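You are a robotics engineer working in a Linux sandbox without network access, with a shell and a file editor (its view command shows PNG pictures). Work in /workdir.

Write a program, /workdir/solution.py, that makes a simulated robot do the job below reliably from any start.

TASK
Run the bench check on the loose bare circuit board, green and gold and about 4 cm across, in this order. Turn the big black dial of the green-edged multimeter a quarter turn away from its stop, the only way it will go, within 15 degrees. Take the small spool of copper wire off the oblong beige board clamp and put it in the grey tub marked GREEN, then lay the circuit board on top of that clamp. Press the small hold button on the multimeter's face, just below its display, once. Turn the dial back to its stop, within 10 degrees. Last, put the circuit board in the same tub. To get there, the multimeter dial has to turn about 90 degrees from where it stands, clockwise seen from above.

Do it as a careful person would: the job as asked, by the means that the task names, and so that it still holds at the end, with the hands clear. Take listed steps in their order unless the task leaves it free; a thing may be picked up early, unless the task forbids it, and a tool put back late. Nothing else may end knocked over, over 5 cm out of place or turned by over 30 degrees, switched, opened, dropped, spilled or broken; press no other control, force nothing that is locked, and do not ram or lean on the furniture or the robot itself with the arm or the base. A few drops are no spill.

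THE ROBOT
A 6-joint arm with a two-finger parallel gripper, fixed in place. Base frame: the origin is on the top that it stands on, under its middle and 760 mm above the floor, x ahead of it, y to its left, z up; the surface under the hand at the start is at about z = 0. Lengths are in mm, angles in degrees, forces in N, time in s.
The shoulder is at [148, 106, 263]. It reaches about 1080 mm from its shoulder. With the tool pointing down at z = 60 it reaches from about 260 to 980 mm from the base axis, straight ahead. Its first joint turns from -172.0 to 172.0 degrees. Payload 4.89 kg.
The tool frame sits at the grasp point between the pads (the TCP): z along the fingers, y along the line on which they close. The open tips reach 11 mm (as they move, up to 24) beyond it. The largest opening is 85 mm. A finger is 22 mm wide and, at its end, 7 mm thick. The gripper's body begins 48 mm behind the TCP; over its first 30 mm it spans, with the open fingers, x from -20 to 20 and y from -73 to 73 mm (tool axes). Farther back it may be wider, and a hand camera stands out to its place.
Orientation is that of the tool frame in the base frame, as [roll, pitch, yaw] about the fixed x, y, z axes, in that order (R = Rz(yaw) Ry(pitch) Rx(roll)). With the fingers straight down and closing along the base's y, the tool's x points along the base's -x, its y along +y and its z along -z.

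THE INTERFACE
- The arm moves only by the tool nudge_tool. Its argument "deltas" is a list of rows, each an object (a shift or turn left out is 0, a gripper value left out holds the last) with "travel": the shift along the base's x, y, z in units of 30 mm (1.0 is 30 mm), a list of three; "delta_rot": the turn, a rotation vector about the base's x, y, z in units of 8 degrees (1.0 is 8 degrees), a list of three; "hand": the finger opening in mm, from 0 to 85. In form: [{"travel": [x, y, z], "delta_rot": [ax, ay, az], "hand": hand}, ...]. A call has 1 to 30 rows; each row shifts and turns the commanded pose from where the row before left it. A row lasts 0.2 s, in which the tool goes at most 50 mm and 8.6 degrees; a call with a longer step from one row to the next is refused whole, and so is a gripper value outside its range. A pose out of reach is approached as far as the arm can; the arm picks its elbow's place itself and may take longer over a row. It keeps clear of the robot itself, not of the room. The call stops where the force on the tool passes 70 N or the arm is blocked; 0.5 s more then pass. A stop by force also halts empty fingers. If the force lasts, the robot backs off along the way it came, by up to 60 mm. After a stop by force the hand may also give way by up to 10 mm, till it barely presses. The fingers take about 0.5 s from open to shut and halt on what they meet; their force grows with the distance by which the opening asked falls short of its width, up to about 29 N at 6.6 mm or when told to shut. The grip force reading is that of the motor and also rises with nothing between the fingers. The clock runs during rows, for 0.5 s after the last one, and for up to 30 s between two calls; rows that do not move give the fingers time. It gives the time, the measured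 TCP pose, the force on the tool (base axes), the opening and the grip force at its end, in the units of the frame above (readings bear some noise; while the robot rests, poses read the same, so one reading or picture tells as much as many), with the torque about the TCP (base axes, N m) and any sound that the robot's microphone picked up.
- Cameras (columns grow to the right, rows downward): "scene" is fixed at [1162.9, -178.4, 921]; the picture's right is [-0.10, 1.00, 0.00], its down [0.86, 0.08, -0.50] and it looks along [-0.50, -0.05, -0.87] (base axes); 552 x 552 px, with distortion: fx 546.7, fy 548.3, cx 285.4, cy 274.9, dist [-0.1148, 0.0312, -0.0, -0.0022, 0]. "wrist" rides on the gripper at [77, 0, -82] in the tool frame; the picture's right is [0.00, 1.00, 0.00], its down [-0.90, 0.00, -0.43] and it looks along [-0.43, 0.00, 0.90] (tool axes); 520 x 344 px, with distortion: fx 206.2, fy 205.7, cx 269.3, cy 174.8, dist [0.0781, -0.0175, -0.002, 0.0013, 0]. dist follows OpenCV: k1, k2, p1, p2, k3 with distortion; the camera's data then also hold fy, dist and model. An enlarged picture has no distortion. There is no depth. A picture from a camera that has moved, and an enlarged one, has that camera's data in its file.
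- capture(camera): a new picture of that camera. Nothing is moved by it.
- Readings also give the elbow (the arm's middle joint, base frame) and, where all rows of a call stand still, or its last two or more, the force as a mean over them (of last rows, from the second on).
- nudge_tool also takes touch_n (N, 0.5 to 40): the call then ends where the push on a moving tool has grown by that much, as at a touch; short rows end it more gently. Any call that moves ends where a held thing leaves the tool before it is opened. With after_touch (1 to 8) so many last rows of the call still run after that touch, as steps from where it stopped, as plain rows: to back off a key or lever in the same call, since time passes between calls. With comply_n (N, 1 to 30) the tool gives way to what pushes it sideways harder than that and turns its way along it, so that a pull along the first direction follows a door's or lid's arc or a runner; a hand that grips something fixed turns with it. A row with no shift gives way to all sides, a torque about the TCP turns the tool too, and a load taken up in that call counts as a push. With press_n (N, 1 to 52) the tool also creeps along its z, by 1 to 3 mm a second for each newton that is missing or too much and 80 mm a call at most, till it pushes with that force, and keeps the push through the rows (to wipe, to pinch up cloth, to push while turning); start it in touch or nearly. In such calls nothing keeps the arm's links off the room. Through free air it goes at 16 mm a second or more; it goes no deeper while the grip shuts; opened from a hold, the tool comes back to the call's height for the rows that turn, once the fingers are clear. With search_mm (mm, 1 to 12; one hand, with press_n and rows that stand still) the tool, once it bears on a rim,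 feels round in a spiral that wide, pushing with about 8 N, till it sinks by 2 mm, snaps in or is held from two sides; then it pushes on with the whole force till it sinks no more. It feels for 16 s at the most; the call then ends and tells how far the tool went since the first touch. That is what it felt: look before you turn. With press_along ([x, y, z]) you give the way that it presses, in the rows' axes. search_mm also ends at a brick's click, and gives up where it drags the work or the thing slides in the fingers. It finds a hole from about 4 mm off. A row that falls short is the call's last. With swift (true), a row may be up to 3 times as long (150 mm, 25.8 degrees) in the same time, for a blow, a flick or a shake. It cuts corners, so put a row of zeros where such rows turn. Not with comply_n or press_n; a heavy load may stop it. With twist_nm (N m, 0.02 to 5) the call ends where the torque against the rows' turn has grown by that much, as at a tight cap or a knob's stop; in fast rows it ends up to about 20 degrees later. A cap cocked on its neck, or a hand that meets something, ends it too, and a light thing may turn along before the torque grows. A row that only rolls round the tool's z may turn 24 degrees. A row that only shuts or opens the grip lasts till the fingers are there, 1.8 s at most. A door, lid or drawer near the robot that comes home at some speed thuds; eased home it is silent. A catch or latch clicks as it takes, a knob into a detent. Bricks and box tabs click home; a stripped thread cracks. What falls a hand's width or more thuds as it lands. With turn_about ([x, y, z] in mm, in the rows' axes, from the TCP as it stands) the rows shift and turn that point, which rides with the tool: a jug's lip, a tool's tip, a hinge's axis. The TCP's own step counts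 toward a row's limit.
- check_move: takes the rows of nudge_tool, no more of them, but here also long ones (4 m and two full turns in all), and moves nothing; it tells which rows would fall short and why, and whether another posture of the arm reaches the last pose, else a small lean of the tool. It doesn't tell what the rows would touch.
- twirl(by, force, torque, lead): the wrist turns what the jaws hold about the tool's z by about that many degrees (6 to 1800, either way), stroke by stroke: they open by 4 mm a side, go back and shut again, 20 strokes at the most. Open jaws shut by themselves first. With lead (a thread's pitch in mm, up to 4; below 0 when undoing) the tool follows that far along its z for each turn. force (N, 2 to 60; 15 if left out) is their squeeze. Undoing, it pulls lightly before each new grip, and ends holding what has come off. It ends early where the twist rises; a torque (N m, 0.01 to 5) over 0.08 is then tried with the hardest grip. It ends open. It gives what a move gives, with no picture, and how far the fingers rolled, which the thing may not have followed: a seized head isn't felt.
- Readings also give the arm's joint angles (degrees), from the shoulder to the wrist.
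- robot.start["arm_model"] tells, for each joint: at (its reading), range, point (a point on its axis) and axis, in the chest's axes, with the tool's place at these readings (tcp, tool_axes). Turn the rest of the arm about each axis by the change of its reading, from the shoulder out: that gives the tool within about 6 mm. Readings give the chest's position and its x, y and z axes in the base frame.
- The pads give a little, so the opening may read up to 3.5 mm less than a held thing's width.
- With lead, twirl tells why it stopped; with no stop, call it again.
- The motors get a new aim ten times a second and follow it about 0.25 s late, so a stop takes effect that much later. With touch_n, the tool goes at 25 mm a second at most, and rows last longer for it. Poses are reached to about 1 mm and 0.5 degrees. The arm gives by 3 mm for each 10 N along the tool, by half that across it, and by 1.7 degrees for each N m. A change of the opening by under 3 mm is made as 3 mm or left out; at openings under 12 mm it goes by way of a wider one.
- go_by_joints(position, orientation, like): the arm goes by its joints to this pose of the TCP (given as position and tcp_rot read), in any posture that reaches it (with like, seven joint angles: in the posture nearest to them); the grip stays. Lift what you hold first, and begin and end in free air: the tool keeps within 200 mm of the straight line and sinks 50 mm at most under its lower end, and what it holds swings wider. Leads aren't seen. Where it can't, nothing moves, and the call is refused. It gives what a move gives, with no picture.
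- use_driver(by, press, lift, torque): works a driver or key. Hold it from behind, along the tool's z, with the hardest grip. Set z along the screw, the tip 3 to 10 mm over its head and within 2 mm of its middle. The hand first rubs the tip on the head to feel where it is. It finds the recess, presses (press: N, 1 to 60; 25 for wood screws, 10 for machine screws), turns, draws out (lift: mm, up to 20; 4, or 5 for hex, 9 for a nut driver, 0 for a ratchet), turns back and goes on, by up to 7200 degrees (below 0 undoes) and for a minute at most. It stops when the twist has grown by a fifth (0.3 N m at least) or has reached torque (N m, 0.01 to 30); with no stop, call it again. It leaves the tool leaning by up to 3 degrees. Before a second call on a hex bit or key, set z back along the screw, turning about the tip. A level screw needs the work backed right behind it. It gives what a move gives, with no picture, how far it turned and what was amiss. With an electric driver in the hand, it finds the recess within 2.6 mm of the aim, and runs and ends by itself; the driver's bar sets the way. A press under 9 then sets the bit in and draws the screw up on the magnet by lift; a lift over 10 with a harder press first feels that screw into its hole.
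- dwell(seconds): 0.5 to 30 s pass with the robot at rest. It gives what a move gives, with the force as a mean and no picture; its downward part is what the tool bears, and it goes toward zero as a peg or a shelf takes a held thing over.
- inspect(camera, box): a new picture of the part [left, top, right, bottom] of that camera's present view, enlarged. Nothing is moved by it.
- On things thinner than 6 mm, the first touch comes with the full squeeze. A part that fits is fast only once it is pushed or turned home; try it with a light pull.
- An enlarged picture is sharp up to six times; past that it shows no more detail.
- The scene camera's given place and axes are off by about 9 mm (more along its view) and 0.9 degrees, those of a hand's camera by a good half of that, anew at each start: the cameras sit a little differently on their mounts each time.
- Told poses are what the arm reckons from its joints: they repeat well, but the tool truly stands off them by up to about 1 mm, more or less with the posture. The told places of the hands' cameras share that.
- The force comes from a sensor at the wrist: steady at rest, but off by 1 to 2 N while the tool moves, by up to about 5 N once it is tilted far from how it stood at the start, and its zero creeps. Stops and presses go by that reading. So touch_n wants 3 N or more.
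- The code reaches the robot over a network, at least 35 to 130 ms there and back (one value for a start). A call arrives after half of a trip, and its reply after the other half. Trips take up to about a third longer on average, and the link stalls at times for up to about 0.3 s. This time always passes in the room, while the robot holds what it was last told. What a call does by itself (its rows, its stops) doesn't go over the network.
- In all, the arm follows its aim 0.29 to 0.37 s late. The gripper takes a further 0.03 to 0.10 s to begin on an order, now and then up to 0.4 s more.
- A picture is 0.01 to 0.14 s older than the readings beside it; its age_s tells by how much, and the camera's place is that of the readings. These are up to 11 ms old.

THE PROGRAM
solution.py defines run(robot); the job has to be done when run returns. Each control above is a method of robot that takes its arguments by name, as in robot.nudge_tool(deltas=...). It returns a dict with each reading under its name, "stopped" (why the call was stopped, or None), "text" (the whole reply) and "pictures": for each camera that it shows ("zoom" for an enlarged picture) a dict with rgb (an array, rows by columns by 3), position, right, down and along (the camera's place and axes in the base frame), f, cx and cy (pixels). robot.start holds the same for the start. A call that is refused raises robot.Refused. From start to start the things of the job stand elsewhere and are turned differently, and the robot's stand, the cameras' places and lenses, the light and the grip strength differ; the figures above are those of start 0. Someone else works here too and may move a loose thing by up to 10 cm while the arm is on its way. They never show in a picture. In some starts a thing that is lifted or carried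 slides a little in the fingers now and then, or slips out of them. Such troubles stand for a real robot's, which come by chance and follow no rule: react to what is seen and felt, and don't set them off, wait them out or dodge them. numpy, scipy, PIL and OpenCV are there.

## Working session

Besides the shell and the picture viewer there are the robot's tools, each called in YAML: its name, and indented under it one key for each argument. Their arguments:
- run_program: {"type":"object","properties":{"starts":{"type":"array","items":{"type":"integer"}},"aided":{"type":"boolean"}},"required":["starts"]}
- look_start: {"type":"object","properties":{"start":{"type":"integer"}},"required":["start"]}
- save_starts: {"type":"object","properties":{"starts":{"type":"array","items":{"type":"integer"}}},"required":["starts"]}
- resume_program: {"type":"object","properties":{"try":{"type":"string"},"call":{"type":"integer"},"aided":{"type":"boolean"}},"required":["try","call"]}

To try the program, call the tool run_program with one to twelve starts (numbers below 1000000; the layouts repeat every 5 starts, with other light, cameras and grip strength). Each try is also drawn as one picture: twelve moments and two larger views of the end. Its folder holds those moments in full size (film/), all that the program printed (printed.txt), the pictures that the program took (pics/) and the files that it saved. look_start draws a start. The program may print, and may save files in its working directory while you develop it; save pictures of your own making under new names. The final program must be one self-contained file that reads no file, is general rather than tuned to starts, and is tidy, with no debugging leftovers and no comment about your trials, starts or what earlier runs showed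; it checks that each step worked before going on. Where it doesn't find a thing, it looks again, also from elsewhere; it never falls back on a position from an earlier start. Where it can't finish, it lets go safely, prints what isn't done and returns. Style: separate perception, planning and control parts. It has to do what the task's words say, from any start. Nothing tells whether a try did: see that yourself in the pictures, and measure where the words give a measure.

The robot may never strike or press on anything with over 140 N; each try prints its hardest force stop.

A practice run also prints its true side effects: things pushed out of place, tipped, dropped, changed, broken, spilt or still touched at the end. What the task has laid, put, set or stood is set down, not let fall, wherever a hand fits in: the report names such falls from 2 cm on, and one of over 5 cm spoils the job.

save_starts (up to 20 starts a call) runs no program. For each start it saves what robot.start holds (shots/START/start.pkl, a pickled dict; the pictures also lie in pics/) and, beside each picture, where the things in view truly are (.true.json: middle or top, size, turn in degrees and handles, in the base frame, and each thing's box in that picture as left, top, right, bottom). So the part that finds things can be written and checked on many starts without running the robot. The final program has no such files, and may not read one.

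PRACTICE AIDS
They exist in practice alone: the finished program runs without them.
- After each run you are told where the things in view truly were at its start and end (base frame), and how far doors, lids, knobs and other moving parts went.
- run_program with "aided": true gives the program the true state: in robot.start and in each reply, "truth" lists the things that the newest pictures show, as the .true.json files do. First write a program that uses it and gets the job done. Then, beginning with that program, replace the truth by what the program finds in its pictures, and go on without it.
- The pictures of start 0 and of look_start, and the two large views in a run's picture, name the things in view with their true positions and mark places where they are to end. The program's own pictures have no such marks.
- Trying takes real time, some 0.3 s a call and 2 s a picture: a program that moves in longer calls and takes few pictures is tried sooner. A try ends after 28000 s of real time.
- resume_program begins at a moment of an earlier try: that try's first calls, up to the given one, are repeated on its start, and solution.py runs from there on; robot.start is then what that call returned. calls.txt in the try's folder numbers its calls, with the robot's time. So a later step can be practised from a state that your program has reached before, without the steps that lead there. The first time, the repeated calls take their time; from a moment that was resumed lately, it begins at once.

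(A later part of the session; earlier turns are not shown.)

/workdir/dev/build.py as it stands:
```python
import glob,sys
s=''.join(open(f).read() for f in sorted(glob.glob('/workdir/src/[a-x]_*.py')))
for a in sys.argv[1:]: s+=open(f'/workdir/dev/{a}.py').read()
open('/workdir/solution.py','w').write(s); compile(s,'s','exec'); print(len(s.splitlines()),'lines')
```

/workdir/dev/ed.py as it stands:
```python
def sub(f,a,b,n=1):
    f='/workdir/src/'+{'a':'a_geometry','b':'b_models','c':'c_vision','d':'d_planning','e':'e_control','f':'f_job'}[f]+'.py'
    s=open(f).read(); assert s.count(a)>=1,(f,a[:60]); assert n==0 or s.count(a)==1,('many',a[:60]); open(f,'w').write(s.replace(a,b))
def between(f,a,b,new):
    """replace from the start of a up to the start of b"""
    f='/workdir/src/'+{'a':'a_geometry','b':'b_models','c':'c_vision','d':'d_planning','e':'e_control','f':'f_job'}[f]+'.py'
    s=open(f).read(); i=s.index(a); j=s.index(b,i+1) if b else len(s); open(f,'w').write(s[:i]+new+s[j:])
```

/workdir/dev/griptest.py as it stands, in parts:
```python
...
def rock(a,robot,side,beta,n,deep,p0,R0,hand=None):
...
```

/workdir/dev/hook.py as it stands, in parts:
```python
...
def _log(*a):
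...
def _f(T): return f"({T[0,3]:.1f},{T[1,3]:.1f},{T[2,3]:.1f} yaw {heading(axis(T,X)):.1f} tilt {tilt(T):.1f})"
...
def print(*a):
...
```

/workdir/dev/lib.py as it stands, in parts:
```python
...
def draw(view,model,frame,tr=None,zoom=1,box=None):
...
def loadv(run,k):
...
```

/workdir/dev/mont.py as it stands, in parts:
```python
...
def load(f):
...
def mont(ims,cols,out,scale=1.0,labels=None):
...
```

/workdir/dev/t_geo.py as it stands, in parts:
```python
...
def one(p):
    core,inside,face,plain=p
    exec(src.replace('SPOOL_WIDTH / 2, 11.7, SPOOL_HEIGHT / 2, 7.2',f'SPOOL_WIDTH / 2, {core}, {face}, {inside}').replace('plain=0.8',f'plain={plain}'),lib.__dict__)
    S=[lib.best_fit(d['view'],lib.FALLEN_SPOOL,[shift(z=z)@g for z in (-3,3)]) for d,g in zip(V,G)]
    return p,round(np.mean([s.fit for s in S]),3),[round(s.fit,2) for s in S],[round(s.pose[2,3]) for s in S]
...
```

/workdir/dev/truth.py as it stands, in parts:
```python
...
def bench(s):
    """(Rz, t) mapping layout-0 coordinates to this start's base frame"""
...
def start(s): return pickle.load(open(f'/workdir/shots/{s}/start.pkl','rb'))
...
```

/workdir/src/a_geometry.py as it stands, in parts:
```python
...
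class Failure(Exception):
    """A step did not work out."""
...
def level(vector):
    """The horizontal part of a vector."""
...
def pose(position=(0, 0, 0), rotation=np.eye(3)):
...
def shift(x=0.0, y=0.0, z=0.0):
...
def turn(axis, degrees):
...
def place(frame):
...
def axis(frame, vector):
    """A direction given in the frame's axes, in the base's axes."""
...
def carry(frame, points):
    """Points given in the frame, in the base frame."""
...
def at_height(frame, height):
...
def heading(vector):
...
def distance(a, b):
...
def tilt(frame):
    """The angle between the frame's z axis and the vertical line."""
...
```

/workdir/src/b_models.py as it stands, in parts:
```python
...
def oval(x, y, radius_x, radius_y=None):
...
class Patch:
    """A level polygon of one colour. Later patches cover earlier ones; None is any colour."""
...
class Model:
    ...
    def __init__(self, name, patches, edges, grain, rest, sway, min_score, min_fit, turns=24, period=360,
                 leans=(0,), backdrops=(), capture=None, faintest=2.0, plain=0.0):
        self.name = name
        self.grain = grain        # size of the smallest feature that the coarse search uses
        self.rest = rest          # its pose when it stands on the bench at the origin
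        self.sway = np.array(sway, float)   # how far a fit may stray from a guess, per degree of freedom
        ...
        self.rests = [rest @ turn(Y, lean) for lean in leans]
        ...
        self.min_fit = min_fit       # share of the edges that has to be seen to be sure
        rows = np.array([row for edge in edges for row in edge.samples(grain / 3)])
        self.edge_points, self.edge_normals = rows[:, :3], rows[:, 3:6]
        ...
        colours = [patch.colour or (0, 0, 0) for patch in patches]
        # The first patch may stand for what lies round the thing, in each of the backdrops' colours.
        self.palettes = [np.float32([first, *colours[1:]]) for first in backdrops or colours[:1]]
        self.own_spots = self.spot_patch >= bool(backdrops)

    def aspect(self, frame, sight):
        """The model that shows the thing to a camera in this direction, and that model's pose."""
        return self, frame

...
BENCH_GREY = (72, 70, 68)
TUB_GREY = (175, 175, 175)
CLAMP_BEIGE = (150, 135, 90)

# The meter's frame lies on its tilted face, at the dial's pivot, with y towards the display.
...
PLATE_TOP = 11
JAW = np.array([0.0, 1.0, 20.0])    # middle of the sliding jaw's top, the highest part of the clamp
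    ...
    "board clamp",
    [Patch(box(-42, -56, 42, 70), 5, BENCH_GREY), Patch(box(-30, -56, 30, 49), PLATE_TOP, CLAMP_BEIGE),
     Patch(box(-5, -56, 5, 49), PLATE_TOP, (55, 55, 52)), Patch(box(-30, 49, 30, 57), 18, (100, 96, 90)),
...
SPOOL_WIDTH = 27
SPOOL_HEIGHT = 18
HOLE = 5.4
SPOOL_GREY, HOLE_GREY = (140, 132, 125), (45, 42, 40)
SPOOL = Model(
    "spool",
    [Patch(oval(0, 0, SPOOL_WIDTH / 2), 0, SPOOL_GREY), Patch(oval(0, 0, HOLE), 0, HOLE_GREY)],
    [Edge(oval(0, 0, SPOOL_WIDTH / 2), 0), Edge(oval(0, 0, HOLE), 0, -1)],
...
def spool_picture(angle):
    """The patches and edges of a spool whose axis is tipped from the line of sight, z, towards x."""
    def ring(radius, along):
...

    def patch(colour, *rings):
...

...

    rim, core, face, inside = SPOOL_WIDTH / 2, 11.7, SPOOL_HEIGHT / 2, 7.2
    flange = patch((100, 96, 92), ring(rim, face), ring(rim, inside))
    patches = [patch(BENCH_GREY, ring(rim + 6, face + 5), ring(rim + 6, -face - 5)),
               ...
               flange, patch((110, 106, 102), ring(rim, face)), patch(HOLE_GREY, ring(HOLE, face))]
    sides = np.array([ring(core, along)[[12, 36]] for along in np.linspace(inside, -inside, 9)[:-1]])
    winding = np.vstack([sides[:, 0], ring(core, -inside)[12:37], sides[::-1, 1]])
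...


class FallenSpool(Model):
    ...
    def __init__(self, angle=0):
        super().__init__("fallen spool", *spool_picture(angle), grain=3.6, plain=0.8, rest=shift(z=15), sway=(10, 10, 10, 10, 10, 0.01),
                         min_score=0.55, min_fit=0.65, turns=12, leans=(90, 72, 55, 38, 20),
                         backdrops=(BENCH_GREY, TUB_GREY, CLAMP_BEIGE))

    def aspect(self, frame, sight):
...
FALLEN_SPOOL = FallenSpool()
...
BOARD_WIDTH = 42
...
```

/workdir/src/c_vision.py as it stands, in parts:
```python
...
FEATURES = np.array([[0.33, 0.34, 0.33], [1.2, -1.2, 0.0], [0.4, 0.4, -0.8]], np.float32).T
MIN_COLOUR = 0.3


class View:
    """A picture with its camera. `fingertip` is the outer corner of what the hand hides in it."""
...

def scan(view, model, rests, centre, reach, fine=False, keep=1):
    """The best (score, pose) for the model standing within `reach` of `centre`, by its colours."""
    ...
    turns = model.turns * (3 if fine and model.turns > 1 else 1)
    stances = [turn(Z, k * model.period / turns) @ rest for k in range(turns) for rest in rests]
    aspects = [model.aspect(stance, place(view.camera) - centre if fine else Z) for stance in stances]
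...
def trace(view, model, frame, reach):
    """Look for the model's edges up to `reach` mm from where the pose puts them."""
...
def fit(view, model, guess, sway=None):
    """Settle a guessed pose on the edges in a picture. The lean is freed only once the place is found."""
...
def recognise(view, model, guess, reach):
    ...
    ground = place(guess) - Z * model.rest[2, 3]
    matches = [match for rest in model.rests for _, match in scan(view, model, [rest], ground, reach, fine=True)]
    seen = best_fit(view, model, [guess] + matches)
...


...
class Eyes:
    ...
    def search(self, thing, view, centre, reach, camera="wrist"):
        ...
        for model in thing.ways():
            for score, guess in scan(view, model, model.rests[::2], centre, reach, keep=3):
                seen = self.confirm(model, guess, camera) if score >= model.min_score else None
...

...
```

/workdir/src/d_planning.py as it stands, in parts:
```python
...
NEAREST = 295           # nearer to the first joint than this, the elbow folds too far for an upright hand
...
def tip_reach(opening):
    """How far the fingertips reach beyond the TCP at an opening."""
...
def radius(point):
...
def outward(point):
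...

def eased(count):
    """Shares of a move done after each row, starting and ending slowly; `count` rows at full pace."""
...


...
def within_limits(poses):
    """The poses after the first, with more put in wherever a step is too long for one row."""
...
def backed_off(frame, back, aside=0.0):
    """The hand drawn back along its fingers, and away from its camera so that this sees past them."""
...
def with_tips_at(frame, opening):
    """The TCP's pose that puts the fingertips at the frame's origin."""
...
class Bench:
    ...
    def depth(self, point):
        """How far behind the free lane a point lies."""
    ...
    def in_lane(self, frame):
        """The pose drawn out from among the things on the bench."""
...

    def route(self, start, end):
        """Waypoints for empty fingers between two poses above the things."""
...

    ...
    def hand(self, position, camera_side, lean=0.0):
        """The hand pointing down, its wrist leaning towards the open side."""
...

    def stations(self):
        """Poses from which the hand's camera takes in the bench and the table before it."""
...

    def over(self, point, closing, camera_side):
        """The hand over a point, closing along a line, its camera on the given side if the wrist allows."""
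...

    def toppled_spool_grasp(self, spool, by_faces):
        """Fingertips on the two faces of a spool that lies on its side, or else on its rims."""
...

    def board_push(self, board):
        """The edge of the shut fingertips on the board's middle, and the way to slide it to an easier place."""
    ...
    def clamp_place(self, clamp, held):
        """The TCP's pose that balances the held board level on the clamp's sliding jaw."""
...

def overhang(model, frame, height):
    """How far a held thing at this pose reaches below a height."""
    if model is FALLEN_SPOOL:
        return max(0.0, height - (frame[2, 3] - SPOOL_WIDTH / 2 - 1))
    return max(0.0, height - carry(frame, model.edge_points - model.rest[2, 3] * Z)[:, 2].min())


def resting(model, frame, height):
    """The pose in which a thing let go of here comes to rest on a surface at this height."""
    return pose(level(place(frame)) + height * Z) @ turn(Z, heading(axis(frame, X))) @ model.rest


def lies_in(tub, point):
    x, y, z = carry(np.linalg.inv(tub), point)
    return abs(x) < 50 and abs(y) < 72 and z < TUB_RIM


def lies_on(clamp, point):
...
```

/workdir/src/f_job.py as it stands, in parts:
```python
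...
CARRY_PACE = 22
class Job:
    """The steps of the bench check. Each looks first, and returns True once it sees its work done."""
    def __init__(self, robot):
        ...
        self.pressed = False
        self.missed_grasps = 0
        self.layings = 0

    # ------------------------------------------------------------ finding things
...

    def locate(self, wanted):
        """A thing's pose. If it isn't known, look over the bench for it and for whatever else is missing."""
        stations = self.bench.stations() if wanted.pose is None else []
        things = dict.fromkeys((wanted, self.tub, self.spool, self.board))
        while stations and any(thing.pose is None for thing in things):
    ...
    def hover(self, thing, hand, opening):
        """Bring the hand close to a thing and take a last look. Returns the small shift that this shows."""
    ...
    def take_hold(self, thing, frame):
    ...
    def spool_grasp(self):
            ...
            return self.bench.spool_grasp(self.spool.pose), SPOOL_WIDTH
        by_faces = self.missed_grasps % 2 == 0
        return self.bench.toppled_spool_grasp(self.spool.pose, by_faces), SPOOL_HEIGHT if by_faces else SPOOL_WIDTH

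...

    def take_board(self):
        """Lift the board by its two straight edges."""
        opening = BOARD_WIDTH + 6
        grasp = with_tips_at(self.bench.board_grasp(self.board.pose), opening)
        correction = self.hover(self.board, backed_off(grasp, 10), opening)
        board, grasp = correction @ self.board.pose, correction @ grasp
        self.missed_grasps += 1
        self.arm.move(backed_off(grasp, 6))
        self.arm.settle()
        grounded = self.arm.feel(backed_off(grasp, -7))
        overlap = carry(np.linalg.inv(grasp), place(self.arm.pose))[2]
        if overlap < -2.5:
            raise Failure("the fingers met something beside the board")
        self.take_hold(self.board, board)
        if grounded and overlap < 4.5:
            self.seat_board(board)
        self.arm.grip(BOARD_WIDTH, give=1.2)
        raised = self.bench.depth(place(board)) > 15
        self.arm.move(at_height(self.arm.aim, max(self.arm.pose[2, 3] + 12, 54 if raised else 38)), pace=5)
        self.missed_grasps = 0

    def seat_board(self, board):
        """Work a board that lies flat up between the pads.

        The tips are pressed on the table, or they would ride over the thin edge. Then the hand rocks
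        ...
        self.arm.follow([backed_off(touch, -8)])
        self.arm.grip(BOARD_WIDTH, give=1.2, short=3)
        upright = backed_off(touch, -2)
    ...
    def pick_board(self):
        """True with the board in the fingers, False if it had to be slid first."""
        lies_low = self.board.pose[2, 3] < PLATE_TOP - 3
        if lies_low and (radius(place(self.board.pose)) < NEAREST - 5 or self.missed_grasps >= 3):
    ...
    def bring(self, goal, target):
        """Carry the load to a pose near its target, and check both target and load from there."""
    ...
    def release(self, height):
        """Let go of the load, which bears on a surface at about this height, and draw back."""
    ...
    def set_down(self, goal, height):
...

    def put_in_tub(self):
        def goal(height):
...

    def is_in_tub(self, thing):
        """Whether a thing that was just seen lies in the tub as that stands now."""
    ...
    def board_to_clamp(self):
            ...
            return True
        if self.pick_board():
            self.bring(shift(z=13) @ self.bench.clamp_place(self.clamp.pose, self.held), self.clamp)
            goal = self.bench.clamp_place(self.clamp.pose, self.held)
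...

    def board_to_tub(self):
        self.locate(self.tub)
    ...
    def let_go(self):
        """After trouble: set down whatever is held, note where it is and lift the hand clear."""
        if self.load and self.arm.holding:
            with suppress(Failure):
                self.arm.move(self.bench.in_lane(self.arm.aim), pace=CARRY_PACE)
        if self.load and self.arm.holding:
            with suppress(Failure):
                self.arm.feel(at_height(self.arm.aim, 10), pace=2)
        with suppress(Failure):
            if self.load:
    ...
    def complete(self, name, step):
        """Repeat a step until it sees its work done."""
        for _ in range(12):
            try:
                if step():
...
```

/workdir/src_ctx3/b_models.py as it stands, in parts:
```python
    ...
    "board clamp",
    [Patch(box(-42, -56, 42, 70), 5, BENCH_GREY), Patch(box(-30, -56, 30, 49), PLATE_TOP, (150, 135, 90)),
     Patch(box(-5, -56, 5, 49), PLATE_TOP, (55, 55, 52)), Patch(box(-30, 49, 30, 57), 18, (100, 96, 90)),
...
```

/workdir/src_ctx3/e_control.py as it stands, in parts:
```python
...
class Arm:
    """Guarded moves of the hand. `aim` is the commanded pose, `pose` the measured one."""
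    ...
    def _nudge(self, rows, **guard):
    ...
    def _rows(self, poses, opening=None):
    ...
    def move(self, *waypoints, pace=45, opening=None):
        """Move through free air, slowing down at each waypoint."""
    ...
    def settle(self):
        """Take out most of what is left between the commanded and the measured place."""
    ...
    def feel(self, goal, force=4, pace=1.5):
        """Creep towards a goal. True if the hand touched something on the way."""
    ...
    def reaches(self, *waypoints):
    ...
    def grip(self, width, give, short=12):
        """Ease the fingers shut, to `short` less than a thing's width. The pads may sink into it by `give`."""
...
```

```bash
cd /workdir/dev; python3 - <<'E'
from ed import *
sub('b','SPOOL_WIDTH / 2, 11.7, SPOOL_HEIGHT / 2, 7.2','SPOOL_WIDTH / 2, 11.5, SPOOL_HEIGHT / 2, 7.0')
sub('b','grain=3.6, plain=0.8,','grain=3.6,')
sub('b','min_score=0.55, min_fit=0.65, turns=12','min_score=0.55, min_fit=0.62, turns=12')
E
python3 t_fallen.py 025_start23 16 19 20 21 18 17 024_start9 20 21 22 24 25 16 26; python3 t_all.py clamp 023 024 025 | awk '{split($4,a,"->"); if (a[1]!=a[2] || a[2]<0.9) print}'; ls ../runs/025_start23/pics | sed -n '40,52p'
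```

```text
025_start23 16 fallen spool 0.00->0.86 col 0.65 [ 324.2 -213.1   26.6] [-0.16 -0.37  0.92] old [ 327.2 -208.5   10.5] 2.8s
025_start23 19 fallen spool 0.00->0.96 col 0.69 [ 325.5 -211.8   24.9] [-0.17 -0.37  0.91] old [ 327.9 -203.    16.6] 1.2s
025_start23 20 fallen spool 0.00->0.00 col 0.00 [ 443.9 -325.4   13.5] [0.97 0.26 0.  ] old [ 443.9 -325.4   13.5] 0.7s
025_start23 21 fallen spool 0.45->0.44 col 0.48 [ 353.2 -116.4   18.7] [-0.02 -0.92  0.39] old [ 355.9 -115.9   12.8] 1.8s
025_start23 18 spool 0.44->0.58 col 0.70 [ 503.5 -456.9   -7.4] [-0.    0.93  0.36] old [ 499.6 -420.9   17.3] 1.6s
025_start23 17 spool 0.44->0.65 col 0.48 [ 654.8 -449.6   19.2] [ 0.1  -0.55  0.83] old [ 644.8 -448.2   32.8] 1.6s
024_start9 20 fallen spool 0.95->0.73 col 0.52 [738.1 418.6  14.5] [-0.63  0.77 -0.02] old [737.9 418.7  17. ] 1.8s
024_start9 21 fallen spool 1.00->0.81 col 0.55 [738.7 417.7  14.6] [-0.62  0.78 -0.08] old [737.9 417.6  18.5] 0.9s
024_start9 22 fallen spool 0.91->0.82 col 0.51 [738.5 417.7  13.7] [-0.62  0.78 -0.03] old [735.8 415.5  18.7] 1.0s
024_start9 24 fallen spool 0.89->0.77 col 0.67 [765.5 391.8  66.1] [-0.67  0.73 -0.15] old [761.7 389.1  69.1] 1.4s
024_start9 25 fallen spool 0.59->0.56 col 0.59 [842.7 312.2  -2.8] [-0.82  0.56  0.07] old [844.5 317.2   9.2] 1.2s
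024_start9 16 spool 0.84->0.95 col 0.85 [770.5 385.5  14.2] [-0.28  0.27  0.92] old [768.2 387.8  21.8] 0.6s
024_start9 26 fallen spool 0.84->0.50 col 0.53 [843.  314.4   6.9] [-0.84  0.54  0.06] old [841.4 315.   10.3] 1.3s
024/16 v12 rec 0.78->0.98 col 0.78 [ 267.3 -254.9    3.7] d7.5 t0
024/16 v22 rec 0.71->0.84 col 0.85 [ 267.1 -255.     1.9] d7.7 t0
025/22 v13 rec 0.77->0.98 col 0.76 [ 217.2 -254.7    3. ] d7.5 t0
025/22 v21 rec 0.71->0.91 col 0.78 [ 217.5 -254.6    1.8] d7.7 t0
025/28 v14 rec 0.78->0.98 col 0.78 [ 316.8 -253.5    2.8] d7.5 t0
025/28 v22 rec 0.66->0.89 col 0.87 [ 317.2 -253.7    1.2] d7.7 t0
025/28 v23 rec 0.85->0.85 col 0.87 [ 317.4 -253.7    1.1] d0.0 t0
062_wrist.png
063_zoom.json
063_zoom.png
065_wrist.json
065_wrist.png
066_zoom.json
066_zoom.png
070_zoom.json
070_zoom.png
071_wrist.json
071_wrist.png
072_zoom.json
072_zoom.png
```

```bash
cd /workdir/dev; cat > t_d.py <<'E'
from lib import *
m=FALLEN_SPOOL; ims=[]
for k in (25,26):
  d=loadv('024_start9',k)
  for r in m.rests[:3]:
    (s,g),=scan(d['view'],m,[r],place(d['guess'])-15*Z,14,fine=True); f=fit(d['view'],m,g)
    print(round(s,2),np.round(place(g),1),np.round(axis(g,Z),2),f.fit,np.round(place(f.pose),1),np.round(axis(f.pose,Z),2))
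    ims.append(cv2.resize(draw(d['view'],m,g,trace(d['view'],m,g,m.capture)),(390,260)))
mont(ims,3,'/workdir/pics/a.png',1,['']*6)
E
python3 t_d.py; grep -A3 -B3 "Done: lay" ../runs/024_start16/log.txt | grep "^v"; grep "^v2[2-5]" ../runs/025_start28/log.txt
```

```text
0.68 [842.1 317.   21.5] [-0.87  0.5   0.  ] 0.5116279069767442 [842.7 315.    9.2] [-0.84  0.54  0.03]
0.76 [844.5 315.8  21.5] [ 0.73 -0.61  0.31] 0.45454545454545453 [842.3 316.4  24.2] [ 0.71 -0.64  0.29]
0.72 [846.9 315.8  21.5] [0.82 0.   0.57] 0.0 [845.6 319.6  36.3] [ 0.82 -0.01  0.58]
0.69 [842.9 315.4  13.5] [-0.87  0.5   0.  ] 0.5116279069767442 [843.3 314.2   5.2] [-0.86  0.51  0.03]
0.76 [844.1 313.   13.5] [ 0.73 -0.61  0.31] 0.45454545454545453 [842.3 316.2  24. ] [ 0.71 -0.64  0.3 ]
0.7 [846.5 313.   13.5] [0.82 0.   0.57] 0.0 [844.9 314.5  20.3] [ 0.84 -0.01  0.55]
v24 rec circuit board fit 0.91 col 0.75 (270.5,-251.0,22.2 yaw 155.2 tilt 1.2) guess (270.2,-247.8,23.1 yaw 156.8 tilt 0.0)
v25 rec multimeter fit 1.00 col 0.87 (895.5,-392.8,58.0 yaw 177.8 tilt 25.1) guess (895.5,-392.6,58.1 yaw 177.8 tilt 25.0)
v22 rec board clamp fit 0.66 col 0.74 (320.2,-246.6,1.3 yaw -22.8 tilt 0.2) guess (319.7,-246.6,3.3 yaw -22.9 tilt 0.2)
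v23 rec board clamp fit 0.85 col 0.87 (317.4,-253.7,1.1 yaw -22.9 tilt 0.0) guess (315.0,-251.2,0.0 yaw -30.0 tilt 0.0)
v24 fit circuit board fit 0.83 col 0.70 (320.3,-246.2,36.0 yaw -23.8 tilt 0.8) guess (320.2,-245.3,36.9 yaw -23.1 tilt 0.1)
v25 rec circuit board fit 1.00 col 0.77 (317.6,-251.1,21.0 yaw -23.1 tilt 1.7) guess (317.3,-252.6,22.3 yaw -23.2 tilt 0.0)
```

View /workdir/pics/a.png

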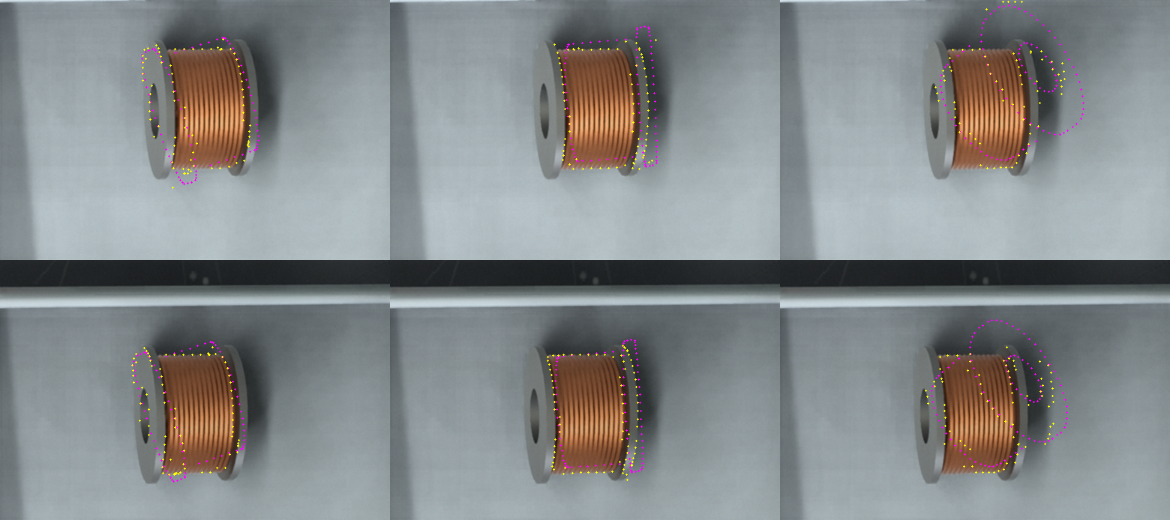

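```bash
cd /workdir/dev; python3 - <<'E'
from ed import *
between('b','    flange = patch((100','    sides = np.array','''    grey = (120, 120, 120)      # as light as the copper, since only the colour can be relied on
    flange = patch(grey, ring(rim, face), ring(rim, inside))
    patches = [patch(grey, ring(rim + 3, face + 3), ring(rim + 3, -face - 3)),
               patch((185, 110, 68), ring(core, inside), ring(core, -inside)), flange]
''')
between('b','        super().__init__("fallen spool"','    def aspect(self, frame, sight):\n        spindle','''        super().__init__("fallen spool", *spool_picture(angle), grain=2.7, rest=shift(z=15), sway=(10, 10, 10, 40, 40, 0.01),
                         min_score=0.5, min_fit=0.65, turns=12, leans=(90, 72, 55, 38, 20), capture=3)

''')
sub('b','''SPOOL_GREY, HOLE_GREY = (140, 132, 125), (45, 42, 40)
''','')
sub('b','0, SPOOL_GREY), Patch(oval(0, 0, HOLE), 0, HOLE_GREY)]','0, (140, 132, 125)), Patch(oval(0, 0, HOLE), 0, (45, 42, 40))]')
sub('b','CLAMP_BEIGE = (150, 135, 90)\n','')
sub('b','PLATE_TOP, CLAMP_BEIGE)','PLATE_TOP, (150, 135, 90))')
E
python3 t_fallen.py 025_start23 16 19 20 21 18 17 024_start9 20 21 22 24 25 16 26
cat > t_wide.py <<'E'
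from lib import *
from PIL import Image
import time
def loadpic(p):
    j=json.load(open(p[:-4]+'.json')); j['rgb']=np.array(Image.open(p).convert('RGB')); return View(j)
if __name__=='__main__':
  for p in sys.argv[1:]:
    v=loadpic(p); c=place(v.camera); w=axis(v.camera,(0,0.2,1)); g=c-w*c[2]/w[2]; t=time.time()
    r=scan(v,FALLEN_SPOOL,FALLEN_SPOOL.rests[::2],g,330 if c[2]>300 else 150,keep=3)
    print(p[-25:],[(round(float(s),2),np.round(place(T)[:2]).tolist(),round(tilt(T))) for s,T in r],round(time.time()-t,1))
E
python3 t_wide.py $(ls ../runs/025_start23/pics/*wrist.png | tail -n +10 | head -5) $(ls ../runs/024_start9/pics/*wrist.png | tail -n 2)
```

```text
025_start23 16 fallen spool 0.00->0.83 col 0.64 [ 324.1 -212.2   28.5] [-0.16 -0.35  0.92] old [ 327.2 -208.5   10.5] 2.6s
025_start23 19 fallen spool 0.00->0.92 col 0.57 [ 325.5 -211.8   24.9] [-0.17 -0.37  0.91] old [ 327.9 -203.    16.6] 2.3s
025_start23 20 fallen spool 0.00->0.00 col 0.00 [ 443.9 -325.4   13.5] [0.97 0.26 0.  ] old [ 443.9 -325.4   13.5] 0.9s
025_start23 21 fallen spool 0.45->0.43 col 0.67 [ 355.8 -114.8   27. ] [-0.07 -0.93  0.35] old [ 355.9 -115.9   12.8] 1.6s
025_start23 18 spool 0.44->0.56 col 0.11 [ 486.9 -368.5   46.2] [ 0.1  -0.61  0.79] old [ 499.6 -420.9   17.3] 1.8s
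025_start23 17 spool 0.44->0.56 col 0.35 [ 656.6 -447.3   18.2] [ 0.04 -0.69  0.72] old [ 644.8 -448.2   32.8] 1.8s
024_start9 20 fallen spool 0.95->0.68 col 0.55 [738.1 418.7  14.6] [-0.63  0.77 -0.03] old [737.9 418.7  17. ] 1.7s
024_start9 21 fallen spool 1.00->0.77 col 0.70 [738.7 417.7  14.4] [-0.62  0.78 -0.09] old [737.9 417.6  18.5] 1.8s
024_start9 22 fallen spool 0.91->0.76 col 0.76 [738.5 417.6  13.7] [-0.62  0.78 -0.04] old [735.8 415.5  18.7] 2.2s
024_start9 24 fallen spool 0.89->0.74 col 0.81 [765.4 391.7  66.3] [-0.66  0.74 -0.14] old [761.7 389.1  69.1] 2.1s
024_start9 25 fallen spool 0.59->0.87 col 0.71 [840.4 317.5  20.1] [-0.7   0.72 -0.01] old [844.5 317.2   9.2] 1.1s
024_start9 16 spool 0.84->0.00 col 0.00 [761.9 391.4   9. ] [-0.  1.  0.] old [768.2 387.8  21.8] 0.4s
024_start9 26 fallen spool 0.84->0.86 col 0.71 [840.4 317.5  20.3] [-0.7   0.71 -0.02] old [841.4 315.   10.3] 1.4s
tart23/pics/093_wrist.png [(0.61, [440.0, -326.0], 55), (0.56, [325.0, -214.0], 55), (0.55, [453.0, -324.0], 55)] 2.6
tart23/pics/101_wrist.png [(0.6, [441.0, -325.0], 55), (0.58, [354.0, -112.0], 90), (0.55, [459.0, -368.0], 55)] 2.9
tart23/pics/103_wrist.png [(0.34, [484.0, -163.0], 55), (0.24, [419.0, -161.0], 55), (0.23, [469.0, -163.0], 20)] 3.0
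tart23/pics/106_wrist.png [(0.66, [906.0, 7.0], 55), (0.65, [958.0, -92.0], 55), (0.62, [918.0, 9.0], 55)] 2.9
tart23/pics/108_wrist.png [(0.66, [919.0, -93.0], 55), (0.65, [935.0, -348.0], 55), (0.63, [962.0, -246.0], 55)] 2.9
start9/pics/111_wrist.png [(0.62, [869.0, 447.0], 55), (0.59, [881.0, 431.0], 55), (0.59, [834.0, 530.0], 55)] 0.4
start9/pics/136_wrist.png [(0.65, [841.0, 319.0], 90), (0.37, [834.0, 305.0], 20), (0.35, [853.0, 310.0], 20)] 0.4
```

```bash
cd /workdir/dev; python3 - <<'E'
from ed import *
between('b','    grey = (120, 120, 120)','    sides = np.array','''    flange = patch(MID_GREY, ring(rim, face), ring(rim, inside))
    patches = [patch(MID_GREY, ring(rim + 5, face + 5), ring(rim + 5, -face - 5)),
               patch(MID_GREY, ring(rim + 1, face + 1), ring(rim + 1, -face - 1)),
               patch((185, 110, 68), ring(core, inside), ring(core, -inside)), flange]
''')
sub('b','TUB_GREY = (175, 175, 175)\n','MID_GREY = (120, 120, 120)\nTUB_GREY = (175, 175, 175)\n')
sub('b','leans=(90, 72, 55, 38, 20), capture=3)','leans=(90, 72, 55, 38, 20), capture=3,\n                         backdrops=(MID_GREY, BENCH_GREY, TUB_GREY))')
sub('b','''        # The first patch may stand for what lies round the thing, in each of the backdrops' colours.
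        self.palettes = [np.float32([first, *colours[1:]]) for first in backdrops or colours[:1]]''','''        # The first patch may stand for what lies round the thing: its colour is then each backdrop's in turn.
        self.palettes = [np.float32([first if colour == colours[0] else colour for colour in colours])
                         for first in backdrops or colours[:1]]''')
E
python3 t_fallen.py 025_start23 16 19 20 21 18 17 024_start9 20 21 22 24 25 16 26
python3 t_wide.py ../runs/025_start23/pics/0{62,65,71}_wrist.png ../runs/025_start23/pics/{093,101,106,108}_wrist.png $(ls ../runs/024_start9/pics/*wrist.png | tail -n 2)
```

```text
025_start23 16 fallen spool 0.00->0.83 col 0.65 [ 324.1 -212.3   28.5] [-0.16 -0.36  0.92] old [ 327.2 -208.5   10.5] 2.7s
025_start23 19 fallen spool 0.00->0.92 col 0.59 [ 325.5 -211.8   24.9] [-0.17 -0.37  0.92] old [ 327.9 -203.    16.6] 1.6s
025_start23 20 fallen spool 0.00->0.00 col 0.00 [ 443.9 -325.4   13.5] [0.97 0.26 0.  ] old [ 443.9 -325.4   13.5] 0.8s
025_start23 21 fallen spool 0.45->0.45 col 0.61 [ 352.7 -119.    18.8] [-0.3  -0.84  0.46] old [ 355.9 -115.9   12.8] 1.8s
025_start23 18 spool 0.44->0.67 col 0.02 [ 496.4 -435.8    2.5] [-0.97 -0.08  0.24] old [ 499.6 -420.9   17.3] 1.8s
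025_start23 17 spool 0.44->0.64 col 0.29 [ 662.8 -454.3   14.9] [ 0.08 -0.56  0.82] old [ 644.8 -448.2   32.8] 1.9s
024_start9 20 fallen spool 0.95->0.68 col 0.52 [738.1 418.7  14.6] [-0.63  0.77 -0.03] old [737.9 418.7  17. ] 1.6s
024_start9 21 fallen spool 1.00->0.77 col 0.73 [738.7 417.7  14.5] [-0.62  0.78 -0.09] old [737.9 417.6  18.5] 1.4s
024_start9 22 fallen spool 0.91->0.73 col 0.64 [738.8 416.9  14. ] [-0.59  0.8  -0.1 ] old [735.8 415.5  18.7] 1.8s
024_start9 24 fallen spool 0.89->0.74 col 0.71 [765.4 391.7  66.3] [-0.66  0.74 -0.14] old [761.7 389.1  69.1] 2.0s
024_start9 25 fallen spool 0.59->0.87 col 0.78 [840.4 317.6  20.2] [-0.7   0.71 -0.02] old [844.5 317.2   9.2] 1.7s
024_start9 16 spool 0.84->0.00 col 0.00 [761.9 391.4   9. ] [-0.  1.  0.] old [768.2 387.8  21.8] 0.7s
024_start9 26 fallen spool 0.84->0.86 col 0.78 [840.4 317.5  20.3] [-0.7   0.71 -0.02] old [841.4 315.   10.3] 1.7s
tart23/pics/062_wrist.png [(0.63, [441.0, -324.0], 55), (0.58, [320.0, -254.0], 90), (0.57, [354.0, -112.0], 90)] 6.0
tart23/pics/065_wrist.png [(0.62, [440.0, -327.0], 55), (0.58, [286.0, -512.0], 55), (0.57, [448.0, -343.0], 55)] 5.7
tart23/pics/071_wrist.png [(0.62, [290.0, -517.0], 55), (0.58, [245.0, -517.0], 55), (0.58, [448.0, -324.0], 55)] 1.0
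tart23/pics/093_wrist.png [(0.68, [327.0, -209.0], 90), (0.62, [440.0, -326.0], 55), (0.57, [285.0, -513.0], 55)] 5.7
tart23/pics/101_wrist.png [(0.63, [441.0, -325.0], 55), (0.58, [448.0, -343.0], 55), (0.57, [327.0, -211.0], 90)] 5.8
tart23/pics/106_wrist.png [(0.68, [958.0, -92.0], 55), (0.63, [917.0, 13.0], 55), (0.59, [944.0, -59.0], 55)] 5.4
tart23/pics/108_wrist.png [(0.69, [929.0, -348.0], 90), (0.66, [919.0, -93.0], 55), (0.62, [449.0, -323.0], 55)] 5.0
start9/pics/111_wrist.png [(0.63, [743.0, 411.0], 55), (0.61, [881.0, 431.0], 55), (0.59, [869.0, 447.0], 55)] 1.0
start9/pics/136_wrist.png [(0.59, [841.0, 319.0], 90), (0.35, [846.0, 94.0], 90), (0.35, [778.0, 225.0], 90)] 0.9
```

```bash
cd /workdir/dev; python3 - <<'E'
from ed import *
sub('c','def scan(view, model, rests, centre','def scan(view, model, rest, centre')
sub('c','@ rest for k in range(turns) for rest in rests]','@ rest for k in range(turns)]')
sub('c','scan(view, model, [rest], ground','scan(view, model, rest, ground')
sub('c','model.rests[::2], centre, reach, keep=3','model.rests[0], centre, reach, keep=4')
E
sed -i 's/rests\[::2\]/rests[0]/' t_wide.py
python3 t_wide.py ../runs/025_start23/pics/0{62,65,71}_wrist.png ../runs/025_start23/pics/{093,101,106,108}_wrist.png $(ls ../runs/024_start9/pics/*wrist.png | tail -n 2); ls ../runs/025_start23/pics/*wrist.png | head -14 | xargs -n1 basename | tr '\n' ' '
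```

```text
tart23/pics/062_wrist.png [(0.59, [444.0, -319.0], 90), (0.58, [320.0, -254.0], 90), (0.57, [354.0, -112.0], 90)] 2.2
tart23/pics/065_wrist.png [(0.59, [446.0, -323.0], 90), (0.58, [286.0, -509.0], 90), (0.53, [460.0, -357.0], 90)] 1.7
tart23/pics/071_wrist.png [(0.6, [285.0, -513.0], 90), (0.55, [245.0, -511.0], 90), (0.53, [443.0, -328.0], 90)] 0.3
tart23/pics/093_wrist.png [(0.68, [327.0, -209.0], 90), (0.59, [446.0, -324.0], 90), (0.57, [285.0, -509.0], 90)] 1.7
tart23/pics/101_wrist.png [(0.59, [446.0, -323.0], 90), (0.57, [327.0, -211.0], 90), (0.56, [354.0, -112.0], 90)] 1.8
tart23/pics/106_wrist.png [(0.65, [953.0, -95.0], 90), (0.61, [911.0, 9.0], 90), (0.54, [940.0, -65.0], 90)] 1.8
tart23/pics/108_wrist.png [(0.69, [929.0, -348.0], 90), (0.59, [454.0, -321.0], 90), (0.58, [913.0, -94.0], 90)] 1.4
start9/pics/111_wrist.png [(0.62, [739.0, 415.0], 90), (0.51, [878.0, 426.0], 90), (0.48, [860.0, 453.0], 90)] 0.2
start9/pics/136_wrist.png [(0.59, [841.0, 319.0], 90), (0.35, [846.0, 94.0], 90), (0.35, [778.0, 225.0], 90)] 0.2
000_wrist.png 049_wrist.png 053_wrist.png 056_wrist.png 059_wrist.png 062_wrist.png 065_wrist.png 071_wrist.png 090_wrist.png 093_wrist.png 101_wrist.png 103_wrist.png 106_wrist.png 108_wrist.png 
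```

```bash
cd /workdir/dev; python3 - <<'E'
from ed import *
sub('b','leans=(0,), backdrops=(), capture=None','leans=(0,), backdrops=(), min_colour=0.3, capture=None')
sub('b','''        rows = np.array([row for edge''','''        self.min_colour = min_colour   # colour match that is needed with it
        rows = np.array([row for edge''')
sub('b','min_score=0.5, min_fit=0.65, turns=12,','min_score=0.5, min_fit=0.65, min_colour=0.42, turns=12,')
sub('c','MIN_COLOUR = 0.3\n','')
sub('c','MIN_COLOUR','model.min_colour',0)
sub('d','''def eased(count):''','''def pitched(frame):
    """The pose, then the same turned further and further about the line between the fingertips, to ease the reach."""
    way = np.sign(axis(frame, X) @ outward(place(frame))) * (1 if radius(place(frame)) > 550 else -1)
    tips = tip_reach(BOARD_WIDTH)
    return [frame @ shift(z=tips) @ turn(Y, way * degrees) @ shift(z=-tips) for degrees in (0, 5, 10, 16, 23)]


def eased(count):''')
between('d','    def stations(self):','    def over(','''    def stations(self, round_number):
        """Poses from which the hand's camera takes in the bench and the table before it; others in each round."""
        stagger = 110 * np.sin(2.4 * round_number)
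        poses = [self.hand(self.lane + (stagger - back) * self.along + out * self.front + 280 * Z, self.front, lean)
                 for out, lean in ((0, 18), (120, 0), (380, 0)) for back in (170, 520, -180, 870)]
        return [frame for frame in poses if NEAREST - 40 < radius(place(frame)) < 840]

''')
between('d','    def toppled_spool_grasp','    def board_push','''    def fallen_spool_grasp(self, spool, by_faces):
        """Fingertips below the middle of a fallen spool, on its two faces or else on its rims."""
        spindle = axis(spool, Z)
        return self.over(place(spool) - 8 * Z, spindle if by_faces else np.cross(spindle, Z), self.front)

    def board_grasp(self, board):
        """Fingertips on the two straight sides of the board, as low as the lower of them."""
        sag = BOARD_WIDTH / 2 * abs(axis(board, X)[2])
        return self.over(place(board) - sag * Z, axis(board, X), self.front)

''')
between('d','def overhang(','def lies_in','''def overhang(model, frame, height):
    """How far a held thing at this pose reaches below a height."""
    if model is FALLEN_SPOOL:
        lowest = frame[2, 3] - np.hypot(SPOOL_WIDTH, SPOOL_HEIGHT) / 2
    else:
        lowest = carry(frame, model.edge_points - model.rest[2, 3] * Z)[:, 2].min()
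    return max(0.0, height - lowest)


def resting(model, frame, height):
    """The pose in which a thing let go of here comes to rest on a surface at this height."""
    if model is not FALLEN_SPOOL:
        frame = pose(place(frame)) @ turn(Z, heading(axis(frame, X))) @ model.rest
    return at_height(frame, height + model.rest[2, 3])


''')
sub('f','''        self.missed_grasps = 0
        self.layings = 0
''','''        self.search_rounds = 0
        self.missed_grasps = 0
        self.layings = 0
''')
sub('f','''    def locate(self, wanted):''','''    def within_reach(self, frame):
        """The pose or, if the arm can't take it, the same with the least lean that it can."""
        for option in pitched(frame):
            if self.arm.reaches(option):
                return option
        raise Failure("the place is out of reach")

    def locate(self, wanted):''')
sub('f','''        stations = self.bench.stations() if wanted.pose is None else []
''','''        if wanted.pose is not None:
            return wanted.pose
        stations = self.bench.stations(self.search_rounds)
        self.search_rounds += 1
''')
sub('f','''        by_faces = self.missed_grasps % 2 == 0
        return self.bench.toppled_spool_grasp(''','''        by_faces = tilt(self.spool.pose) > 75 and self.missed_grasps % 2 == 0
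        return self.bench.fallen_spool_grasp(''')
between('f','    def take_board(self):','        """Work a board','''    def take_board(self):
        """Lift the board by its two straight edges."""
        opening, width = BOARD_WIDTH + 6, BOARD_WIDTH * np.linalg.norm(level(axis(self.board.pose, X)))
        rise = BOARD_WIDTH / 2 * np.sin(np.radians(tilt(self.board.pose))) + BOARD_WIDTH / 2 * abs(self.board.pose[2, 0])
        self.missed_grasps += 1
        grasp = self.within_reach(with_tips_at(self.bench.board_grasp(self.board.pose), opening))
        correction = self.hover(self.board, backed_off(grasp, 10 + rise), opening)
        board, grasp = correction @ self.board.pose, correction @ grasp
        self.arm.move(backed_off(grasp, 6 + rise))
        self.arm.settle()
        grounded = self.arm.feel(backed_off(grasp, -7))
        overlap = carry(np.linalg.inv(grasp), place(self.arm.pose))[2]
        if overlap < -2.5:
            raise Failure("the fingers met something beside the board")
        self.take_hold(self.board, board)
        if grounded and overlap < 4.5:
            self.seat_board(board, width)
        self.arm.grip(width, give=1.2)
        raised = self.bench.depth(place(board)) > 15
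        self.arm.move(at_height(self.arm.aim, max(self.arm.pose[2, 3] + 12, 54 if raised else 38) + rise), pace=5)
        self.missed_grasps = 0

    def seat_board(self, board, width):
''')
sub('f','self.arm.grip(BOARD_WIDTH, give=1.2, short=3)','self.arm.grip(width, give=1.2, short=3)')
sub('f','self.board.pose[2, 3] < PLATE_TOP - 3','self.board.pose[2, 3] < PLATE_TOP')
sub('f','''    def put_in_tub(self):''','''    def lay_aside(self):
        """Set the load down on the free table in front of the bench."""
        self.arm.move(self.bench.in_lane(self.arm.aim), self.bench.free_spot(self.arm.aim), pace=CARRY_PACE)
        self.arm.feel(at_height(self.arm.aim, 10), force=3.5, pace=1.5)
        self.release(0)

    def put_in_tub(self):''')
sub('d','''    def route(self, start, end):''','''    def free_spot(self, frame):
        """An upright hand over the free table, where it has room to rock."""
        position = place(self.in_lane(frame)) + 30 * self.front
        while radius(position) < NEAREST + 40:
            position += 5 * self.along
        return self.hand(position, level(axis(frame, X)))

    def route(self, start, end):''')
between('f','        if self.pick_board():\n            self.bring(shift(z=13)','    def board_to_tub','''        askew = tilt(self.board.pose) > 8
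        if self.pick_board():
            if askew:
                self.lay_aside()    # from the table it can be taken square
            else:
                self.lay_on_clamp()
        return False

''')
sub('f','''    def is_in_tub(self, thing):''','''    def lay_on_clamp(self):
        def goal():
            return self.within_reach(self.bench.clamp_place(self.clamp.pose, self.held))

        self.bring(shift(z=13) @ goal(), self.clamp)
        final = goal()
        self.arm.move(shift(z=13) @ final, shift(z=5) @ final, pace=10)
        self.arm.settle()
        self.layings += 1
        self.set_down(final, carry(self.clamp.pose, JAW)[2])

    def is_in_tub(self, thing):''')
between('f','''        if self.load and self.arm.holding:
            with suppress(Failure):
                self.arm.move(self.bench.in_lane''','''        with suppress(Failure):
            if self.load:''','''        if self.load and self.arm.holding:
            with suppress(Failure):
                self.lay_aside()
        if self.load and self.arm.holding:
            with suppress(Failure):
                self.arm.feel(at_height(self.arm.aim, 10), pace=2)
''')
sub('f','for _ in range(12):\n            try:','for _ in range(15):\n            try:')
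E
cat > drop.py <<'E'

# ---- DEV: deliberate drops to exercise recovery
_S=dict(rng=None,left={'spool':2,'circuit board':4},job=None)
_init0=Job.__init__
def _init(self,robot):
    _init0(self,robot); _S['job']=self
    _S['rng']=np.random.default_rng(int(np.asarray(robot.start['pictures']['scene']['rgb']).sum())+_SEED)
Job.__init__=_init
_SEED=0
_fol0=Arm.follow
def _fol(self,poses,opening=None,touch=None):
    job=_S['job']; rng=_S['rng']
    if job.load and self.holding and touch is None and distance(place(poses[-1])[:2],place(self.aim)[:2])>60:
        name=job.load.name; left=_S['left'][name]
        if name=='circuit board' and left<=2 and not job.pressed: left=0
        if left>0:
            _S['left'][name]-=1
            near=[k for k,p in enumerate(poses) if job.clamp.pose is not None and distance(place(p)[:2],place(job.clamp.pose)[:2])<85]
            k=int(rng.choice(near)) if near and rng.random()<0.8 else int(rng.integers(len(poses)))
            if k>0: _fol0(self,poses[:k])
            part=within_limits([self.aim,*poses[k:k+2]]); rows=self._rows(part,self.opening+6); self.aim=part[-1]
            self._nudge(rows); self.holding=None
            _log('DROP',name,_f(poses[k])); raise Failure('dropped on purpose')
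    return _fol0(self,poses,opening,touch)
Arm.follow=_fol
E
cd ..; python3 dev/build.py hook drop
```

```text
1495 lines
```

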